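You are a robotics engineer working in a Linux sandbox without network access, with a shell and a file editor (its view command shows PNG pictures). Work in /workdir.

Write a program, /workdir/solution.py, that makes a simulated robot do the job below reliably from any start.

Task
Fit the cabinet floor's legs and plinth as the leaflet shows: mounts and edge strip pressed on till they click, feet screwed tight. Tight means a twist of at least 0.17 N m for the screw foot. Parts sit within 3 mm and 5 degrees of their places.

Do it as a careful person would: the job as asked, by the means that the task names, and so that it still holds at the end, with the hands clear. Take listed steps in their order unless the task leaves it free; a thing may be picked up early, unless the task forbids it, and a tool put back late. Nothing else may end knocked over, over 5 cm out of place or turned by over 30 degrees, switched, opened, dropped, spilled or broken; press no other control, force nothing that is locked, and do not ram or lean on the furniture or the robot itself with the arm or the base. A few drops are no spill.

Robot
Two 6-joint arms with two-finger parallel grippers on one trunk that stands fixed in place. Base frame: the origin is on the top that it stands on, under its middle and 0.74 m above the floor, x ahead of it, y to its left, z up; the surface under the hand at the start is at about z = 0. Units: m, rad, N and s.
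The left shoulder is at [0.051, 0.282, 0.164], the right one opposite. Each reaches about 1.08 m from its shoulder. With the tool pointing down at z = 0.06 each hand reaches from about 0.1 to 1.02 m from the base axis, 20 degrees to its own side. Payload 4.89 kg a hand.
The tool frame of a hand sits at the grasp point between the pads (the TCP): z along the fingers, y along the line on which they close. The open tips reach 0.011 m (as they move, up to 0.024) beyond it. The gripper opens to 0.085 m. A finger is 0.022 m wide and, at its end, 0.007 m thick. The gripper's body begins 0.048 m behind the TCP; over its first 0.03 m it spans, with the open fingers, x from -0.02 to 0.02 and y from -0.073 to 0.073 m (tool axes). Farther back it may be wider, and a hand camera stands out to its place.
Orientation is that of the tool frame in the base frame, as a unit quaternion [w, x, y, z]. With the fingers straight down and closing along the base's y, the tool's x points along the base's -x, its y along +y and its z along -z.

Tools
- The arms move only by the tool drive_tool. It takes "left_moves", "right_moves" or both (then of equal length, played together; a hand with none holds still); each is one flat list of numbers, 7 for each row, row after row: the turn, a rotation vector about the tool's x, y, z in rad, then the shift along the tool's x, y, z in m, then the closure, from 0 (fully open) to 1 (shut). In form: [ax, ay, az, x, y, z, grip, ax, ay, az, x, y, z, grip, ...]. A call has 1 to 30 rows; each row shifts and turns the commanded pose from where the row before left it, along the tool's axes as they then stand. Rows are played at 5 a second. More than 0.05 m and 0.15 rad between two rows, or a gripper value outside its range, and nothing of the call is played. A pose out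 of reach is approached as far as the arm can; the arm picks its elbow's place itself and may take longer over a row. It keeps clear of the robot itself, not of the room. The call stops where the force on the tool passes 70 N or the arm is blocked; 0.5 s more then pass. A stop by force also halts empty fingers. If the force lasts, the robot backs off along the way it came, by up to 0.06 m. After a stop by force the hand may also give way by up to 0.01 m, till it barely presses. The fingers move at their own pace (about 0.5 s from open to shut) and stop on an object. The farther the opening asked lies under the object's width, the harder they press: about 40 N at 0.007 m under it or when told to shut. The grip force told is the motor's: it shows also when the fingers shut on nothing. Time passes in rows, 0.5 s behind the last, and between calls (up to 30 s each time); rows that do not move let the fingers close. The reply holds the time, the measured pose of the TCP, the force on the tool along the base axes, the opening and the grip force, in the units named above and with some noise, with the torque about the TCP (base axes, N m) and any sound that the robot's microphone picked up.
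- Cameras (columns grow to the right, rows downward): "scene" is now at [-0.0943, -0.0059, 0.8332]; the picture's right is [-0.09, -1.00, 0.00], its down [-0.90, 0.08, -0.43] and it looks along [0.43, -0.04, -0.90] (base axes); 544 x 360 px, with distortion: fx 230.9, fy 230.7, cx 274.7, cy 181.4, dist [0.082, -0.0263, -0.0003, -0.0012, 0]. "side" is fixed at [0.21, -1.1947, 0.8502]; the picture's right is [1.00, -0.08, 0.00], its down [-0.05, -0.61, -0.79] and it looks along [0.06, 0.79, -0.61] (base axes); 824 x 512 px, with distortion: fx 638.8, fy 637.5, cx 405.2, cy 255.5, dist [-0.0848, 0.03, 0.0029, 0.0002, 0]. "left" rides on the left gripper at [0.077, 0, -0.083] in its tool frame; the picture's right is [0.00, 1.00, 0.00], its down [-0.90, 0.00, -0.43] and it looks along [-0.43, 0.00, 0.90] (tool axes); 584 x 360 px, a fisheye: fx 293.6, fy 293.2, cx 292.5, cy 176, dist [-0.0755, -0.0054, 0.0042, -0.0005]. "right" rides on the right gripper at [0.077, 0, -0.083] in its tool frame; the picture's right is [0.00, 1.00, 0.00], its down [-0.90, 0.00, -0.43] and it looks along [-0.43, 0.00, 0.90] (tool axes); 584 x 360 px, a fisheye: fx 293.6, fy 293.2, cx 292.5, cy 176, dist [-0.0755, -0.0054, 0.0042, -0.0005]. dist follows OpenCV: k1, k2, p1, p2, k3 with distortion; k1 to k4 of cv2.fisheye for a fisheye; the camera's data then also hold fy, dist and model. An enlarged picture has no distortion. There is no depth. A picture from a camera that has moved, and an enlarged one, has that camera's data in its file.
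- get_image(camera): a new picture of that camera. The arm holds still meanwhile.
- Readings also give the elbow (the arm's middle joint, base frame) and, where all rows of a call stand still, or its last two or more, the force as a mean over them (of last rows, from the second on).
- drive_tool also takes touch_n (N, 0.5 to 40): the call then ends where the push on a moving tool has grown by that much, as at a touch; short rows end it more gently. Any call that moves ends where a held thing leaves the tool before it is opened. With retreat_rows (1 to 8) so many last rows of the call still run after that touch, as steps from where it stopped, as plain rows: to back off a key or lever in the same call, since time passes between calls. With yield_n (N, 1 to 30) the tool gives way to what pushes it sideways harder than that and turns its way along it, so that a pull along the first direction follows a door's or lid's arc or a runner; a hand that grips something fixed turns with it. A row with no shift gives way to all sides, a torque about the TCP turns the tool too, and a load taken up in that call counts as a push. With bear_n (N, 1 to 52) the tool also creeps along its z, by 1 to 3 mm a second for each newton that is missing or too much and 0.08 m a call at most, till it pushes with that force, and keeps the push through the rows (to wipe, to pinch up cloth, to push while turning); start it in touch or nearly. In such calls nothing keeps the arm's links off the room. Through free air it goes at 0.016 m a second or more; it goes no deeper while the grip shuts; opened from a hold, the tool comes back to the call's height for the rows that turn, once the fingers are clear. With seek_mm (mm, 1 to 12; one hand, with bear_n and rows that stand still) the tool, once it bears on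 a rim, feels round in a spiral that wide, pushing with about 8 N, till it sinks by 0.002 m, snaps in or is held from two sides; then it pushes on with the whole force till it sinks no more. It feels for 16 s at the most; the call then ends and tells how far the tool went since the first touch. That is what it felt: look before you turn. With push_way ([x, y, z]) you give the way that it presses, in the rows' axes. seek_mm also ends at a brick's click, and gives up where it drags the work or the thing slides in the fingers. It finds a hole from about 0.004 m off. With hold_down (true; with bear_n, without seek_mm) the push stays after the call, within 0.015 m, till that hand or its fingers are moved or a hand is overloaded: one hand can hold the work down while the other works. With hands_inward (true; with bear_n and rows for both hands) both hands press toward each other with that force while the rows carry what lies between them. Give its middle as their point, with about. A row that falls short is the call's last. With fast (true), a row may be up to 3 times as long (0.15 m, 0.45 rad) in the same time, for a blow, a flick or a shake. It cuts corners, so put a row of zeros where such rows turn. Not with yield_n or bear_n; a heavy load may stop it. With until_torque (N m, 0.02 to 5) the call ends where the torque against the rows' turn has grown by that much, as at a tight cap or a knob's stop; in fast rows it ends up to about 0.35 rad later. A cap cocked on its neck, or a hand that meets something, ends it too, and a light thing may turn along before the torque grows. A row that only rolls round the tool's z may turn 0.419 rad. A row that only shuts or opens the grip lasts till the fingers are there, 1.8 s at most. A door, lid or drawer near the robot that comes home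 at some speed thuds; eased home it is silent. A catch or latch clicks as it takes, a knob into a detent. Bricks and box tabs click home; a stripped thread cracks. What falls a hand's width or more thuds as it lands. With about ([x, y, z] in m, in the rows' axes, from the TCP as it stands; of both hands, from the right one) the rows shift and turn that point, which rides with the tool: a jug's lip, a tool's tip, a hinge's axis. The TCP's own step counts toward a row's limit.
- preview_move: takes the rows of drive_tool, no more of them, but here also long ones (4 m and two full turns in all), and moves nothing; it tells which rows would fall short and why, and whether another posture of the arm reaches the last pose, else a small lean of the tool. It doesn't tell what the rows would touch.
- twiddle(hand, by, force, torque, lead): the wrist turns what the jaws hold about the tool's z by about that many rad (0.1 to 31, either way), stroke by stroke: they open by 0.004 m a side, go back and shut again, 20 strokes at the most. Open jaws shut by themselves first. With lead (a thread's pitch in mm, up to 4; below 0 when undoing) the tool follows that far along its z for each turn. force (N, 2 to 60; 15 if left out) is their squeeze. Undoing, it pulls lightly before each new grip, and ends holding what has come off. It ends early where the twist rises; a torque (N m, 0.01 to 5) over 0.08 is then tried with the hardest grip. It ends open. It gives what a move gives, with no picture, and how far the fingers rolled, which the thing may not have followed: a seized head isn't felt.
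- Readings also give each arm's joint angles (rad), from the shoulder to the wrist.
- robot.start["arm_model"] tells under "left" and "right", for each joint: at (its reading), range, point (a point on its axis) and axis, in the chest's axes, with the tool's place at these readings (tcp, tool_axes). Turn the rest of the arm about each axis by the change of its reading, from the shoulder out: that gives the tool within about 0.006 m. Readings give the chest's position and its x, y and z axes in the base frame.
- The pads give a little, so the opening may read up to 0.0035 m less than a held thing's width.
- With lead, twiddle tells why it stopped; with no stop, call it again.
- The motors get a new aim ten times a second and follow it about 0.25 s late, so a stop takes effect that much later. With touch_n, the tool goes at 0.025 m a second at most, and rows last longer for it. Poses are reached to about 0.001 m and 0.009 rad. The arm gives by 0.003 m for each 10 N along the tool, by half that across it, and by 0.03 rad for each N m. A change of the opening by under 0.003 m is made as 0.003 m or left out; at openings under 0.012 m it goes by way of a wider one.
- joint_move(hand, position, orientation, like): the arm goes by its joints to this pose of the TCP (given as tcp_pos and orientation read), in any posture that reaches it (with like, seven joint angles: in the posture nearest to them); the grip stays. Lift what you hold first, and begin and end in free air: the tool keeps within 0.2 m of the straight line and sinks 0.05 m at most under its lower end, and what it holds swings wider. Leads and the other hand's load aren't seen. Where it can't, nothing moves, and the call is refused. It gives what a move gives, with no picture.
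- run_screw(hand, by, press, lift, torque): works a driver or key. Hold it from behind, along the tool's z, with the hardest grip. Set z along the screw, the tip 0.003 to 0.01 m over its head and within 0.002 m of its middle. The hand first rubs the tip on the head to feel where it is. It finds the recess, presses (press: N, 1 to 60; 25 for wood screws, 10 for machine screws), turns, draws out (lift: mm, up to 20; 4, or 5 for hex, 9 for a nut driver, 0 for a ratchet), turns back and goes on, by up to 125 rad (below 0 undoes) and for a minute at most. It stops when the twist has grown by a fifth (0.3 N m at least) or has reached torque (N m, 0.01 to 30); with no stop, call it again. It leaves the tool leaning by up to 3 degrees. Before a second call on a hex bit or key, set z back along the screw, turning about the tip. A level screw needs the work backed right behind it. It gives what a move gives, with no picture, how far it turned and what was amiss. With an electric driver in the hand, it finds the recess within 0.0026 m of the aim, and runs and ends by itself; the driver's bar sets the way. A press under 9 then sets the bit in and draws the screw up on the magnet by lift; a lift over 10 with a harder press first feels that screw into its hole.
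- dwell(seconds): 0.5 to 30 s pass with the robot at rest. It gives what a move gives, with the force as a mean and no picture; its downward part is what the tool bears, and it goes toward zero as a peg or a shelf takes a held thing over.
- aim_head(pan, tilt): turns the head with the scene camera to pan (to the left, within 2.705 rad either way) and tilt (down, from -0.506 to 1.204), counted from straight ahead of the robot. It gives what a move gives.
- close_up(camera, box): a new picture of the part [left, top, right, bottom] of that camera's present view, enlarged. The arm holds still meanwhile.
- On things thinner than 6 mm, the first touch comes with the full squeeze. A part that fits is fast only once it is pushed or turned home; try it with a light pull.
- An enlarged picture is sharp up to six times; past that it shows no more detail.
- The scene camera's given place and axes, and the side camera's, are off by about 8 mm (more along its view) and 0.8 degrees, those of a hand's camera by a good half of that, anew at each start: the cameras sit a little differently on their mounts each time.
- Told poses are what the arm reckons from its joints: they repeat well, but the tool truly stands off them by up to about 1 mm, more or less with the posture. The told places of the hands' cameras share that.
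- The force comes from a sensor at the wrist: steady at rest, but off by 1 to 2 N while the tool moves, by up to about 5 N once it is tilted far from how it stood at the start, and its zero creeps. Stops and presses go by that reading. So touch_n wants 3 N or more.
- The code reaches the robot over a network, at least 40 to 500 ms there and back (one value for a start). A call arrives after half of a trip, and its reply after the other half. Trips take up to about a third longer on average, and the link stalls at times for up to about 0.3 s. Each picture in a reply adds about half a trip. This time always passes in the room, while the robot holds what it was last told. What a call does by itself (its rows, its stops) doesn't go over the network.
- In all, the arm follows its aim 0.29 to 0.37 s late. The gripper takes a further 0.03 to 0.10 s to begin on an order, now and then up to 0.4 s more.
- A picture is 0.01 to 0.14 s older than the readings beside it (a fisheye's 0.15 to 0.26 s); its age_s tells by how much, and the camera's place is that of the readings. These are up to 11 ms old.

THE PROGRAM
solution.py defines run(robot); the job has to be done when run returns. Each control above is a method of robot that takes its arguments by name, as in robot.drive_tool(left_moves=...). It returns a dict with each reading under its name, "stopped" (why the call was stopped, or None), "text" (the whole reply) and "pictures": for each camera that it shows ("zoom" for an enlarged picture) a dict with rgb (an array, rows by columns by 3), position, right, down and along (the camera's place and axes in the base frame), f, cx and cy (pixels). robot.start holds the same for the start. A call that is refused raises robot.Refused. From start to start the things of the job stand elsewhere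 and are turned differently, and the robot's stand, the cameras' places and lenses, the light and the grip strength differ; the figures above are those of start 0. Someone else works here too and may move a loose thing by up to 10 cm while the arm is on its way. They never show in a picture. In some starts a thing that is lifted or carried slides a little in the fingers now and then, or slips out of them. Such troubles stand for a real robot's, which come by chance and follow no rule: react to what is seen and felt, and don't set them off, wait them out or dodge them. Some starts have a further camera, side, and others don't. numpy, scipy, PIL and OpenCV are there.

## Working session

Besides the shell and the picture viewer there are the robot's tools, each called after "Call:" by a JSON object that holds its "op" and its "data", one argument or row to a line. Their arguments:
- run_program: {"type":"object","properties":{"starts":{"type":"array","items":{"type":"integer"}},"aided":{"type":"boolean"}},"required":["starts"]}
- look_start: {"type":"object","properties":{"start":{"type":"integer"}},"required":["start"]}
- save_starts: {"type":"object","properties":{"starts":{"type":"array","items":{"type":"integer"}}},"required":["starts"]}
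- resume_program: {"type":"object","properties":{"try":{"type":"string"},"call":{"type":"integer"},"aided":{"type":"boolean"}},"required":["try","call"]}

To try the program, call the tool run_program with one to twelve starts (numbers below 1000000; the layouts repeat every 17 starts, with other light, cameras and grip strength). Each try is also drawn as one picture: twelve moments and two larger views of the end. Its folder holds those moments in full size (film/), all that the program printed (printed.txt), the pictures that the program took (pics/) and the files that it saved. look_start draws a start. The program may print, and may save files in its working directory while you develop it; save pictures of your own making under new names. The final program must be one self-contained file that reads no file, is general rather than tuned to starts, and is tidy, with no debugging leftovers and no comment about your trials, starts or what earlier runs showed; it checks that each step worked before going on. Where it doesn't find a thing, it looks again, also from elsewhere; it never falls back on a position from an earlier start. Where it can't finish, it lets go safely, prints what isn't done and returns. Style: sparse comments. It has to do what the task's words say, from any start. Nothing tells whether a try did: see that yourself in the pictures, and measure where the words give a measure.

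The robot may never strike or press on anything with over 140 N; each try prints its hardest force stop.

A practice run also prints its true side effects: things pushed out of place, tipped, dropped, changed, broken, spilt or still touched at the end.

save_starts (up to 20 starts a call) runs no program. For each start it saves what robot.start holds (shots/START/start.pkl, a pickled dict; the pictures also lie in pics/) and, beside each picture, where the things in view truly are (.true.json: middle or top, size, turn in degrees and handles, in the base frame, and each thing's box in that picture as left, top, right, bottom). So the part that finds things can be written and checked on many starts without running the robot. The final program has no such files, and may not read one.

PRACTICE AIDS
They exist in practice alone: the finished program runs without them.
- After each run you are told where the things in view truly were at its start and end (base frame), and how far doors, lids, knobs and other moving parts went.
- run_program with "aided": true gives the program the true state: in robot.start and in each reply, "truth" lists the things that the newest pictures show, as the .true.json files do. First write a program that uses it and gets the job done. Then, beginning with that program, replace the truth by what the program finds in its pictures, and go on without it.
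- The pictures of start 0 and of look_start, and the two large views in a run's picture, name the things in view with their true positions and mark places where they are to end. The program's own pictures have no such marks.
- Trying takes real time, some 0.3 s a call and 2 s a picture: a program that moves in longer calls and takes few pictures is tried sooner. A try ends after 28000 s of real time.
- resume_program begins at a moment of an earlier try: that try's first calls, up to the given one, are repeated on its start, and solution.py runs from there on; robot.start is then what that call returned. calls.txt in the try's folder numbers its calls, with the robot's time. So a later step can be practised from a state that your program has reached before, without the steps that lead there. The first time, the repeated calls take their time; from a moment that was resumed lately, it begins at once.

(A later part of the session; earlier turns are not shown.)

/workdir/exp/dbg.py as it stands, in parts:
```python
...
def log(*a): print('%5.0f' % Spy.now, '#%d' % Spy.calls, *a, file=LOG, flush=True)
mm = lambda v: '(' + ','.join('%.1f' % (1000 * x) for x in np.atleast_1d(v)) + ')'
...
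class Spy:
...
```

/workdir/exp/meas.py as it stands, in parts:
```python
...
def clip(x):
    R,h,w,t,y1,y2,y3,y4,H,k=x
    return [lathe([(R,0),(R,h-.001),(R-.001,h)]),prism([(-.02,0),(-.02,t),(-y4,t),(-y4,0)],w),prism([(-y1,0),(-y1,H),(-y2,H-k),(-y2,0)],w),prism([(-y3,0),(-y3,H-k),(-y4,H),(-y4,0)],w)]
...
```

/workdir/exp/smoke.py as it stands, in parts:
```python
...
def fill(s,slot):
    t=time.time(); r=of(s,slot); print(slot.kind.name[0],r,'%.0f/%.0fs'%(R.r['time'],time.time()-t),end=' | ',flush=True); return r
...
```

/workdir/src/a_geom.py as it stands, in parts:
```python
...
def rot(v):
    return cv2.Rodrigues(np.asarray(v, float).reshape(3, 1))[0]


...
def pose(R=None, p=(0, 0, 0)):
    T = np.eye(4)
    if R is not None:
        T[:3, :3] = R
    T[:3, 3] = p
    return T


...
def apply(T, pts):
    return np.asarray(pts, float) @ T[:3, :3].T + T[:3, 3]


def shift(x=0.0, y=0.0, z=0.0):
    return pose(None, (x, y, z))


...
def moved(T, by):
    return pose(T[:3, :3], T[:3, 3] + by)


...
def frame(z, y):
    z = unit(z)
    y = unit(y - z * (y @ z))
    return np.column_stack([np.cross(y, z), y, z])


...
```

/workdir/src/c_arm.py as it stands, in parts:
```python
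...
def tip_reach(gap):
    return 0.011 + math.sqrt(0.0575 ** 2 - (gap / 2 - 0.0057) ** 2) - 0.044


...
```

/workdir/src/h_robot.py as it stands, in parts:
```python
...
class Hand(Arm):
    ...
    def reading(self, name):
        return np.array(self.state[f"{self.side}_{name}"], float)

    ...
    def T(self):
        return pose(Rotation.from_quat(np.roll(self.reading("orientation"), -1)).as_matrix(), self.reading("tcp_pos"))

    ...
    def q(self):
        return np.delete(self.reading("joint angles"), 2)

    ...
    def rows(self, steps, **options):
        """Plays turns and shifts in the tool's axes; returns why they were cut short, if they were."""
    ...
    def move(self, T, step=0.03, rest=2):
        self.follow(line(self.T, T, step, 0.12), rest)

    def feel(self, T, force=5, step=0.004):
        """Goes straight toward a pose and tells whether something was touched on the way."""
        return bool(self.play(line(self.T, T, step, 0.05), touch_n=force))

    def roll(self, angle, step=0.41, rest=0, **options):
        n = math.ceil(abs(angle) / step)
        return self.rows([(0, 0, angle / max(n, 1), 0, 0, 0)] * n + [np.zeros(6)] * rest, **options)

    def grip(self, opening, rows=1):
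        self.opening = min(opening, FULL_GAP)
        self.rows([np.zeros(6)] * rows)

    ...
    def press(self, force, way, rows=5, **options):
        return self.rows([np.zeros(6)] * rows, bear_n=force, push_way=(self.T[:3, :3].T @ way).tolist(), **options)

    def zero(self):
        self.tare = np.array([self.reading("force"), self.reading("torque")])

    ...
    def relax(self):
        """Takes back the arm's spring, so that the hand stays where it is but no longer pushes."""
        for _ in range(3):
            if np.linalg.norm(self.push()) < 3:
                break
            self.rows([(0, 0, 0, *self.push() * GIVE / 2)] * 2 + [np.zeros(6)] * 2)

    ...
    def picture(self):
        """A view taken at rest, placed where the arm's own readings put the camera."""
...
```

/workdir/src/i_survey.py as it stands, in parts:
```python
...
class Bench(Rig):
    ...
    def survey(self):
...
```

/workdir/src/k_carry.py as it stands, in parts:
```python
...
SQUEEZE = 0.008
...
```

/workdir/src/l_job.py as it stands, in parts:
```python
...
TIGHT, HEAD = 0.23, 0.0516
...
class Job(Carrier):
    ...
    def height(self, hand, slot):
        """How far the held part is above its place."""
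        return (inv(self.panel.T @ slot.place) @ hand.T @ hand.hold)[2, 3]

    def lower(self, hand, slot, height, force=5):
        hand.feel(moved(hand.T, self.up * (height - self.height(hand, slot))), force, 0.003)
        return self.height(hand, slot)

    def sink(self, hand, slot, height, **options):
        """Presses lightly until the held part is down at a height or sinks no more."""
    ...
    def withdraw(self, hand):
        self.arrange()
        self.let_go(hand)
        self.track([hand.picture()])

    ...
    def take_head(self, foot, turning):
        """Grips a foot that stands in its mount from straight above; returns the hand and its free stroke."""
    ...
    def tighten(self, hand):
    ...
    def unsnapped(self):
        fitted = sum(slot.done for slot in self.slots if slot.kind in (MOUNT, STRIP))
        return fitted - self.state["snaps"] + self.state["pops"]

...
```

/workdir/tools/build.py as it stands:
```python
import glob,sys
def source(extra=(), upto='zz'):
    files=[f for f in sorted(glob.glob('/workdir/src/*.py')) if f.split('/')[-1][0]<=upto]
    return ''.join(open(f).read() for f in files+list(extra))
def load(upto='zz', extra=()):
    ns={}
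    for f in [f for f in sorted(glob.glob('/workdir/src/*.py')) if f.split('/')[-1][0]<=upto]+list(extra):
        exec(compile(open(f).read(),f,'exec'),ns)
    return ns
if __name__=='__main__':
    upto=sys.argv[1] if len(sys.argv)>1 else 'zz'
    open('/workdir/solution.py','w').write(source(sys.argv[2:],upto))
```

```bash
cd /workdir && cat > exp/e_latch.py <<'E'

VARIANT = {}
def note(s, hand, tag, T0=None):
    T0 = hand.T if T0 is None else T0
    tr = [t for t in Spy.truth if 'mount' in t['name'] and np.linalg.norm(np.array(t['centre'][:2]) - hand.T[:2, 3]) < 0.03]
    log('>', tag, mm(hand.T[:3, 3] - T0[:3, 3]), 'F', np.round(hand.reading('force') - hand.tare[0], 1), 'T', np.round(hand.reading('torque') - hand.tare[1], 2), 'loose', s.unsnapped(), 'pops', s.state['pops'])
def seen(s, hand, slot):
    p = (s.panel.T @ slot.place)[:2, 3]; P = [t['yaw'] for t in Spy.truth if 'panel' in t['name']]
    return [(round(1000 * t['centre'][2]), (t['yaw'] - P[0] + 90) % 180 - 90) for t in Spy.truth if 'mount' in t['name'] and np.linalg.norm(np.array(t['centre'][:2]) - p) < 0.02][:1]
def gentle_click(self, hand, slot):
    self.lower(hand, slot, slot.entry - 0.004)
    snaps = self.state["snaps"]
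    if self.sink(hand, slot, 0.005) > slot.entry - 0.004:
        hand.press(12, -self.up, seek_mm=4)
    for force in 14, 17, 20, 23, 26, 30, 36, 44:
        if self.state["snaps"] == snaps:
            hand.press(force, -self.up, 5, yield_n=1); note(self, hand, 'click %d h %s' % (force, mm(self.height(hand, slot))))
    hand.relax()
    return self.state["snaps"] > snaps
def screw(self, slot):
    hand, arc = self.take_head(slot.part, True); T0 = hand.T; note(self, hand, 'GRIP')
    opt = VARIANT['opt']; hand.press(opt['bear_n'], -self.up, **{k: v for k, v in opt.items() if k == 'yield_n'}); note(self, hand, 'bear', T0)
    for a in 0.15, 0.4, 0.8, 1.5:
        hand.roll(a, 0.25, **opt); slot.turned += a; note(self, hand, 'roll %.1f' % slot.turned, T0)
    while not self.stroke(hand, slot, hand.sign * (hand.q[5] - arc[-1, 5])):
        note(self, hand, 'stroke', T0); hand.grip(0.064)
        hand.roll(hand.sign * (hand.q[5] - arc[0, 5]), rest=0)
        hand.move(pose(frame(-self.up, hand.T[:3, 1]), hand.T[:3, 3]), rest=2); hand.zero()
        hand.grip(HEAD - SQUEEZE); note(self, hand, 'regrip', T0)
    slot.place, slot.done = shift(z=0.034 - slot.place[2, 3]) @ slot.place, True
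    hand.press(2, -self.up, yield_n=2)
    self.withdraw(hand); note(self, hand, 'DONE %s' % seen(self, hand, slot))
def stroke(self, hand, slot, angle):
    angle = min(angle, max(24.1 - slot.turned, 0.5))
    fast = float(np.clip(17.0 - slot.turned, 0, max(angle, 0)))
    for part, step in (fast, 0.25), (angle - fast, 0.08):
        if part > 0.05:
            before = hand.q[5]
            stopped = hand.roll(part, step, until_torque=0.16, **VARIANT['opt'])
            slot.turned += hand.sign * (before - hand.q[5])
            if stopped and self.tighten(hand): return True
    hand.relax()
    return False
def step(hand, v, **k): hand.rows([(0, 0, 0, *(hand.T[:3, :3].T @ v))] + [np.zeros(6)] * 3, **k)
def tips(s, slot, force=32):
    hand = s.last; T = pose(hand.T[:3, :3], apply(slot.part.T, (0, 0, 0.056 + tip_reach(0.004))))
    hand.opening = 0; hand.move(moved(T, 0.015 * Z)); hand.zero(); hand.feel(moved(T, -0.006 * Z), 4, 0.003); T0 = hand.T
    for f in 10, 22, force: hand.press(f, -Z, 6, yield_n=1); note(s, hand, '  tips %d' % f, T0)
    hand.press(2, -Z, 6, yield_n=1); hand.move(moved(T, 0.04 * Z)); hand.picture()
def attempt(s, slot, way):
    hand, _ = s.take_head(slot.part, False); s.last = hand; T0 = hand.T
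    if way == 'palm':
        hand.grip(0.066); hand.feel(moved(hand.T, -0.04 * Z), 4, 0.004); hand.relax(); hand.grip(HEAD - SQUEEZE); T0 = hand.T
    if way == 'yaw':
        for k in range(4): hand.roll(-0.008, rest=2)
    lift = {'high': 0.008, 'out': 0.013}.get(way, 0.0035)
    hand.move(moved(hand.T, lift * Z), 0.001, 3); note(s, hand, '  lifted', T0)
    for f in (4,) if way == 'tips' else (6, 12, 18, 24, 30):
        if s.unsnapped() > 0: hand.press(f, -Z, 6, **({} if way == 'stiff' else dict(yield_n=1))); note(s, hand, '  press %d' % f, T0)
    hand.press(2, -Z, 6, yield_n=1); s.withdraw(hand)
    if way == 'tips': tips(s, slot)
    note(s, hand, 'TRIED %s %s' % (way, seen(s, hand, slot)))
def provoke(s, slot):
    hand, _ = s.take_head(slot.part, False); T0 = hand.T
    for k in range(6):
        if s.unsnapped() > 0: break
        hand.move(T0 @ pose(rot(X * 0.012 * (k + 1))), rest=3); note(s, hand, '  tip', T0)
    hand.move(moved(T0, 0.0025 * Z), 0.001, 3); hand.press(2, -Z, 6, yield_n=1); s.withdraw(hand); note(s, hand, 'PROVOKED %s' % seen(s, hand, slot))
def work(s):
    s.survey(); n = round(s.panel.T[1, 3] * 10 + 1.5)
    VARIANT.update([dict(gentle=0, opt=dict(bear_n=12), ways='tips palm yaw out high stiff'), dict(gentle=1, opt=dict(bear_n=8), ways='out stiff high tips yaw palm'),
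        dict(gentle=1, opt=dict(bear_n=4, yield_n=2), ways='palm yaw tips stiff out high')][n]); log('>', VARIANT)
    if VARIANT['gentle']: Job.click_in = gentle_click
    Job.screw, Job.stroke = screw, stroke
    for slot in s.steps[0][1:] + s.feet[1:]: s.fill(slot)
    slot = s.feet[2]
    if s.unsnapped() > 0:
        hand, _ = s.take_head(slot.part, False); s.withdraw(hand)
        slot = max(s.feet[1:], key=lambda k: seen(s, hand, k)); s.state['snaps'] += s.unsnapped() - 1
    for way in VARIANT['ways'].split():
        if s.unsnapped() <= 0: provoke(s, slot)
        attempt(s, slot, way)
Job.work = work
E
python tools/build.py zz exp/dbg.py exp/e_latch.py; cat > tools/lx.sh <<'E'
#!/bin/bash
# lx.sh RUN [filter]
grep -E " > |Trace|Error|SETBACK" /workdir/runs/$1/log.txt | grep -E "${2:-.}" | sed -E "s/ +/ /g; s/^ [0-9]+ #[0-9]+ > //; s/\[ /[/g; s/\. / /g; s/\.\]/]/g; s/, /,/g; s/\(0.0,0.0,0.0\) //; s/loose /L/; s/pops /P/" | cut -c1-150
E
```

```text
(no output)
```

Call:
{"op": "run_program", "data": {
  "starts": [3,8,5],
  "aided": true
}}

```text
start 3: the program ran to its end; ended at 896 s after 463 calls; force stops 0; side effects: none; picture: runs/032_start3/film.png
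truly, at the start (base frame, m): cabinet floor panel middle [0.33, -0.15, 0.012], turned -90.0 degrees; plinth clip middle [0.301, 0.325, 0.015], turned -139.0 degrees; plinth clip middle [0.465, -0.544, 0.015], turned 109.0 degrees; plinth board middle [0.34, 0.06, 0.047], turned 0.0 degrees; leg mount middle [0.51, 0.215, 0.02], turned 164.0 degrees; screw foot middle [0.158, 0.271, 0.028], turned 123.0 degrees; leg mount middle [0.204, -0.392, 0.02], turned 107.0 degrees; screw foot middle [0.192, -0.505, 0.028], turned 116.0 degrees; leg mount middle [0.172, 0.176, 0.02], turned 108.0 degrees; screw foot middle [0.421, 0.327, 0.028], turned 90.0 degrees; leg mount middle [0.504, -0.415, 0.02], turned 149.0 degrees; screw foot middle [0.31, -0.657, 0.028], turned 92.0 degrees; plinth edge strip middle [0.34, -0.359, 0.008], turned 0.0 degrees; leaflet middle [0.63, -0.078, 0.133], turned -93.0 degrees; taped screw carton middle [0.71, -0.7, 0.03], turned -98.0 degrees
truly, at the end (base frame, m): cabinet floor panel middle [0.328, -0.151, 0.012], turned -90.0 degrees; plinth clip middle [0.301, 0.325, 0.015], turned -139.0 degrees; plinth clip middle [0.465, -0.544, 0.015], turned 109.0 degrees; plinth board middle [0.34, 0.06, 0.047], turned 0.0 degrees; leg mount middle [0.276, -0.256, 0.041], turned -91.0 degrees; screw foot middle [0.381, -0.047, 0.083], turned 99.0 degrees; leg mount middle [0.175, -0.394, 0.02], turned 113.0 degrees; screw foot middle [0.192, -0.505, 0.028], turned 116.0 degrees; leg mount middle [0.381, -0.047, 0.041], turned -90.0 degrees; screw foot middle [0.38, -0.256, 0.083], turned 55.0 degrees; leg mount middle [0.38, -0.256, 0.041], turned -91.0 degrees; screw foot middle [0.276, -0.256, 0.083], turned 175.0 degrees; plinth edge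 strip middle [0.34, -0.359, 0.008], turned 0.0 degrees
Setback: the left arm was held up (stopped in row 6 (left hand): the held thing left the tool; the commanded pose is now the measured one)
Not done: a mount is not fitted; a clip is not fitted; a clip is not fitted; a foot is not fitted; a board is not fitted; a strip is not fitted; a mount or the strip has not clicked home

start 8: the program ran to its end; ended at 962 s after 463 calls; force stops 0; side effects: none; picture: runs/032_start8/film.png
truly, at the start (base frame, m): cabinet floor panel middle [0.33, -0.05, 0.012], turned -90.0 degrees; plinth clip middle [0.556, 0.286, 0.015], turned 89.0 degrees; plinth clip middle [0.575, -0.311, 0.015], turned -8.0 degrees; plinth board middle [0.34, 0.16, 0.047], turned 0.0 degrees; leg mount middle [0.308, 0.404, 0.02], turned -12.0 degrees; screw foot middle [0.185, 0.275, 0.028], turned -55.0 degrees; leg mount middle [0.4, -0.286, 0.029], turned 179.0 degrees; screw foot middle [0.034, -0.262, 0.028], turned -156.0 degrees; leg mount middle [0.167, 0.011, 0.02], turned -121.0 degrees; screw foot middle [0.4, 0.383, 0.028], turned 3.0 degrees; leg mount middle [0.228, -0.261, 0.031], turned -173.0 degrees; screw foot middle [0.166, -0.527, 0.028], turned 21.0 degrees; plinth edge strip middle [0.34, -0.26, 0.008], turned 0.0 degrees; leaflet middle [0.655, -0.027, 0.133], turned -92.0 degrees; taped screw carton middle [0.71, -0.6, 0.03], turned -98.0 degrees
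truly, at the end (base frame, m): cabinet floor panel middle [0.329, -0.05, 0.012], turned -90.0 degrees; plinth clip middle [0.556, 0.286, 0.015], turned 89.0 degrees; plinth clip middle [0.575, -0.311, 0.015], turned -8.0 degrees; plinth board middle [0.34, 0.16, 0.047], turned 0.0 degrees; leg mount middle [0.381, -0.155, 0.041], turned -91.0 degrees; screw foot middle [0.277, -0.155, 0.083], turned -92.0 degrees; leg mount middle [0.277, -0.155, 0.041], turned 89.0 degrees; screw foot middle [0.381, -0.155, 0.083], turned -128.0 degrees; leg mount middle [0.381, 0.055, 0.041], turned -89.0 degrees; screw foot middle [0.381, 0.055, 0.083], turned -25.0 degrees; leg mount middle [0.228, -0.261, 0.031], turned -173.0 degrees; screw foot middle [0.166, -0.527, 0.028], turned 21.0 degrees; plinth edge strip middle [0.34, -0.26, 0.007], turned 0.0 degrees
Not done: a mount is not fitted; a clip is not fitted; a clip is not fitted; a foot is not fitted; a board is not fitted; a strip is not fitted

start 5: the program ran to its end; ended at 975 s after 452 calls; force stops 0; side effects: none; picture: runs/032_start5/film.png
truly, at the start (base frame, m): cabinet floor panel middle [0.33, 0.05, 0.012], turned -90.0 degrees; plinth clip middle [0.514, 0.324, 0.015], turned -71.0 degrees; plinth clip middle [0.119, -0.241, 0.015], turned -26.0 degrees; plinth board middle [0.34, 0.26, 0.047], turned 0.0 degrees; leg mount middle [0.173, 0.315, 0.02], turned -17.0 degrees; screw foot middle [0.179, 0.501, 0.028], turned -106.0 degrees; leg mount middle [0.47, -0.216, 0.02], turned 149.0 degrees; screw foot middle [0.255, -0.325, 0.036], turned -90.0 degrees; leg mount middle [0.43, 0.443, 0.02], turned 128.0 degrees; screw foot middle [0.137, 0.131, 0.028], turned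 163.0 degrees; leg mount middle [0.071, -0.111, 0.02], turned -34.0 degrees; screw foot middle [0.432, -0.387, 0.028], turned 64.0 degrees; plinth edge strip middle [0.261, -0.147, 0.008], turned -5.0 degrees; leaflet middle [0.628, 0.011, 0.133], turned -92.0 degrees
truly, at the end (base frame, m): cabinet floor panel middle [0.33, 0.05, 0.012], turned -90.0 degrees; plinth clip middle [0.514, 0.324, 0.015], turned -71.0 degrees; plinth clip middle [0.119, -0.241, 0.015], turned -26.0 degrees; plinth board middle [0.34, 0.26, 0.047], turned 0.0 degrees; leg mount middle [0.173, 0.315, 0.02], turned -17.0 degrees; screw foot middle [0.179, 0.501, 0.028], turned -106.0 degrees; leg mount middle [0.381, -0.056, 0.041], turned 89.0 degrees; screw foot middle [0.382, 0.154, 0.083], turned -10.0 degrees; leg mount middle [0.277, -0.055, 0.041], turned -91.0 degrees; screw foot middle [0.277, -0.055, 0.083], turned 166.0 degrees; leg mount middle [0.382, 0.154, 0.041], turned -90.0 degrees; screw foot middle [0.381, -0.056, 0.083], turned 123.0 degrees; plinth edge strip middle [0.261, -0.147, 0.008], turned -5.0 degrees
Not done: a mount is not fitted; a clip is not fitted; a clip is not fitted; a foot is not fitted; a board is not fitted; a strip is not fitted; a mount or the strip has not clicked home
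```

```bash
cd /workdir && ls runs | tail -30 && cat tools/lx.sh && cat exp/e_latch.py
```

```text
023_start0
024_start8
025_start8
026_start8
027_start8
028_start0
028_start1
028_start10
028_start11
028_start2
028_start4
028_start6
028_start9
029_start0
030_start0
031_start12
031_start13
031_start14
031_start15
031_start16
031_start2
031_start3
031_start5
031_start6
031_start7
031_start8
031_start9
032_start3
032_start5
032_start8
#!/bin/bash
# lx.sh RUN [filter]
grep -E " > |Trace|Error|SETBACK" /workdir/runs/$1/log.txt | grep -E "${2:-.}" | sed -E "s/ +/ /g; s/^ [0-9]+ #[0-9]+ > //; s/\[ /[/g; s/\. / /g; s/\.\]/]/g; s/, /,/g; s/\(0.0,0.0,0.0\) //; s/loose /L/; s/pops /P/" | cut -c1-150

VARIANT = {}
def note(s, hand, tag, T0=None):
    T0 = hand.T if T0 is None else T0
    tr = [t for t in Spy.truth if 'mount' in t['name'] and np.linalg.norm(np.array(t['centre'][:2]) - hand.T[:2, 3]) < 0.03]
    log('>', tag, mm(hand.T[:3, 3] - T0[:3, 3]), 'F', np.round(hand.reading('force') - hand.tare[0], 1), 'T', np.round(hand.reading('torque') - hand.tare[1], 2), 'loose', s.unsnapped(), 'pops', s.state['pops'])
def seen(s, hand, slot):
    p = (s.panel.T @ slot.place)[:2, 3]; P = [t['yaw'] for t in Spy.truth if 'panel' in t['name']]
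    return [(round(1000 * t['centre'][2]), (t['yaw'] - P[0] + 90) % 180 - 90) for t in Spy.truth if 'mount' in t['name'] and np.linalg.norm(np.array(t['centre'][:2]) - p) < 0.02][:1]
def gentle_click(self, hand, slot):
    self.lower(hand, slot, slot.entry - 0.004)
    snaps = self.state["snaps"]
    if self.sink(hand, slot, 0.005) > slot.entry - 0.004:
        hand.press(12, -self.up, seek_mm=4)
    for force in 14, 17, 20, 23, 26, 30, 36, 44:
        if self.state["snaps"] == snaps:
            hand.press(force, -self.up, 5, yield_n=1); note(self, hand, 'click %d h %s' % (force, mm(self.height(hand, slot))))
    hand.relax()
    return self.state["snaps"] > snaps
def screw(self, slot):
    hand, arc = self.take_head(slot.part, True); T0 = hand.T; note(self, hand, 'GRIP')
    opt = VARIANT['opt']; hand.press(opt['bear_n'], -self.up, **{k: v for k, v in opt.items() if k == 'yield_n'}); note(self, hand, 'bear', T0)
    for a in 0.15, 0.4, 0.8, 1.5:
        hand.roll(a, 0.25, **opt); slot.turned += a; note(self, hand, 'roll %.1f' % slot.turned, T0)
    while not self.stroke(hand, slot, hand.sign * (hand.q[5] - arc[-1, 5])):
        note(self, hand, 'stroke', T0); hand.grip(0.064)
        hand.roll(hand.sign * (hand.q[5] - arc[0, 5]), rest=0)
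        hand.move(pose(frame(-self.up, hand.T[:3, 1]), hand.T[:3, 3]), rest=2); hand.zero()
        hand.grip(HEAD - SQUEEZE); note(self, hand, 'regrip', T0)
    slot.place, slot.done = shift(z=0.034 - slot.place[2, 3]) @ slot.place, True
    hand.press(2, -self.up, yield_n=2)
    self.withdraw(hand); note(self, hand, 'DONE %s' % seen(self, hand, slot))
def stroke(self, hand, slot, angle):
    angle = min(angle, max(24.1 - slot.turned, 0.5))
    fast = float(np.clip(17.0 - slot.turned, 0, max(angle, 0)))
    for part, step in (fast, 0.25), (angle - fast, 0.08):
        if part > 0.05:
            before = hand.q[5]
            stopped = hand.roll(part, step, until_torque=0.16, **VARIANT['opt'])
            slot.turned += hand.sign * (before - hand.q[5])
            if stopped and self.tighten(hand): return True
    hand.relax()
    return False
def step(hand, v, **k): hand.rows([(0, 0, 0, *(hand.T[:3, :3].T @ v))] + [np.zeros(6)] * 3, **k)
def tips(s, slot, force=32):
    hand = s.last; T = pose(hand.T[:3, :3], apply(slot.part.T, (0, 0, 0.056 + tip_reach(0.004))))
    hand.opening = 0; hand.move(moved(T, 0.015 * Z)); hand.zero(); hand.feel(moved(T, -0.006 * Z), 4, 0.003); T0 = hand.T
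    for f in 10, 22, force: hand.press(f, -Z, 6, yield_n=1); note(s, hand, '  tips %d' % f, T0)
    hand.press(2, -Z, 6, yield_n=1); hand.move(moved(T, 0.04 * Z)); hand.picture()
def attempt(s, slot, way):
    hand, _ = s.take_head(slot.part, False); s.last = hand; T0 = hand.T
    if way == 'palm':
        hand.grip(0.066); hand.feel(moved(hand.T, -0.04 * Z), 4, 0.004); hand.relax(); hand.grip(HEAD - SQUEEZE); T0 = hand.T
    if way == 'yaw':
        for k in range(4): hand.roll(-0.008, rest=2)
    lift = {'high': 0.008, 'out': 0.013}.get(way, 0.0035)
    hand.move(moved(hand.T, lift * Z), 0.001, 3); note(s, hand, '  lifted', T0)
    for f in (4,) if way == 'tips' else (6, 12, 18, 24, 30):
        if s.unsnapped() > 0: hand.press(f, -Z, 6, **({} if way == 'stiff' else dict(yield_n=1))); note(s, hand, '  press %d' % f, T0)
    hand.press(2, -Z, 6, yield_n=1); s.withdraw(hand)
    if way == 'tips': tips(s, slot)
    note(s, hand, 'TRIED %s %s' % (way, seen(s, hand, slot)))
def provoke(s, slot):
    hand, _ = s.take_head(slot.part, False); T0 = hand.T
    for k in range(6):
        if s.unsnapped() > 0: break
        hand.move(T0 @ pose(rot(X * 0.012 * (k + 1))), rest=3); note(s, hand, '  tip', T0)
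    hand.move(moved(T0, 0.0025 * Z), 0.001, 3); hand.press(2, -Z, 6, yield_n=1); s.withdraw(hand); note(s, hand, 'PROVOKED %s' % seen(s, hand, slot))
def work(s):
    s.survey(); n = round(s.panel.T[1, 3] * 10 + 1.5)
    VARIANT.update([dict(gentle=0, opt=dict(bear_n=12), ways='tips palm yaw out high stiff'), dict(gentle=1, opt=dict(bear_n=8), ways='out stiff high tips yaw palm'),
        dict(gentle=1, opt=dict(bear_n=4, yield_n=2), ways='palm yaw tips stiff out high')][n]); log('>', VARIANT)
    if VARIANT['gentle']: Job.click_in = gentle_click
    Job.screw, Job.stroke = screw, stroke
    for slot in s.steps[0][1:] + s.feet[1:]: s.fill(slot)
    slot = s.feet[2]
    if s.unsnapped() > 0:
        hand, _ = s.take_head(slot.part, False); s.withdraw(hand)
        slot = max(s.feet[1:], key=lambda k: seen(s, hand, k)); s.state['snaps'] += s.unsnapped() - 1
    for way in VARIANT['ways'].split():
        if s.unsnapped() <= 0: provoke(s, slot)
        attempt(s, slot, way)
Job.work = work
```

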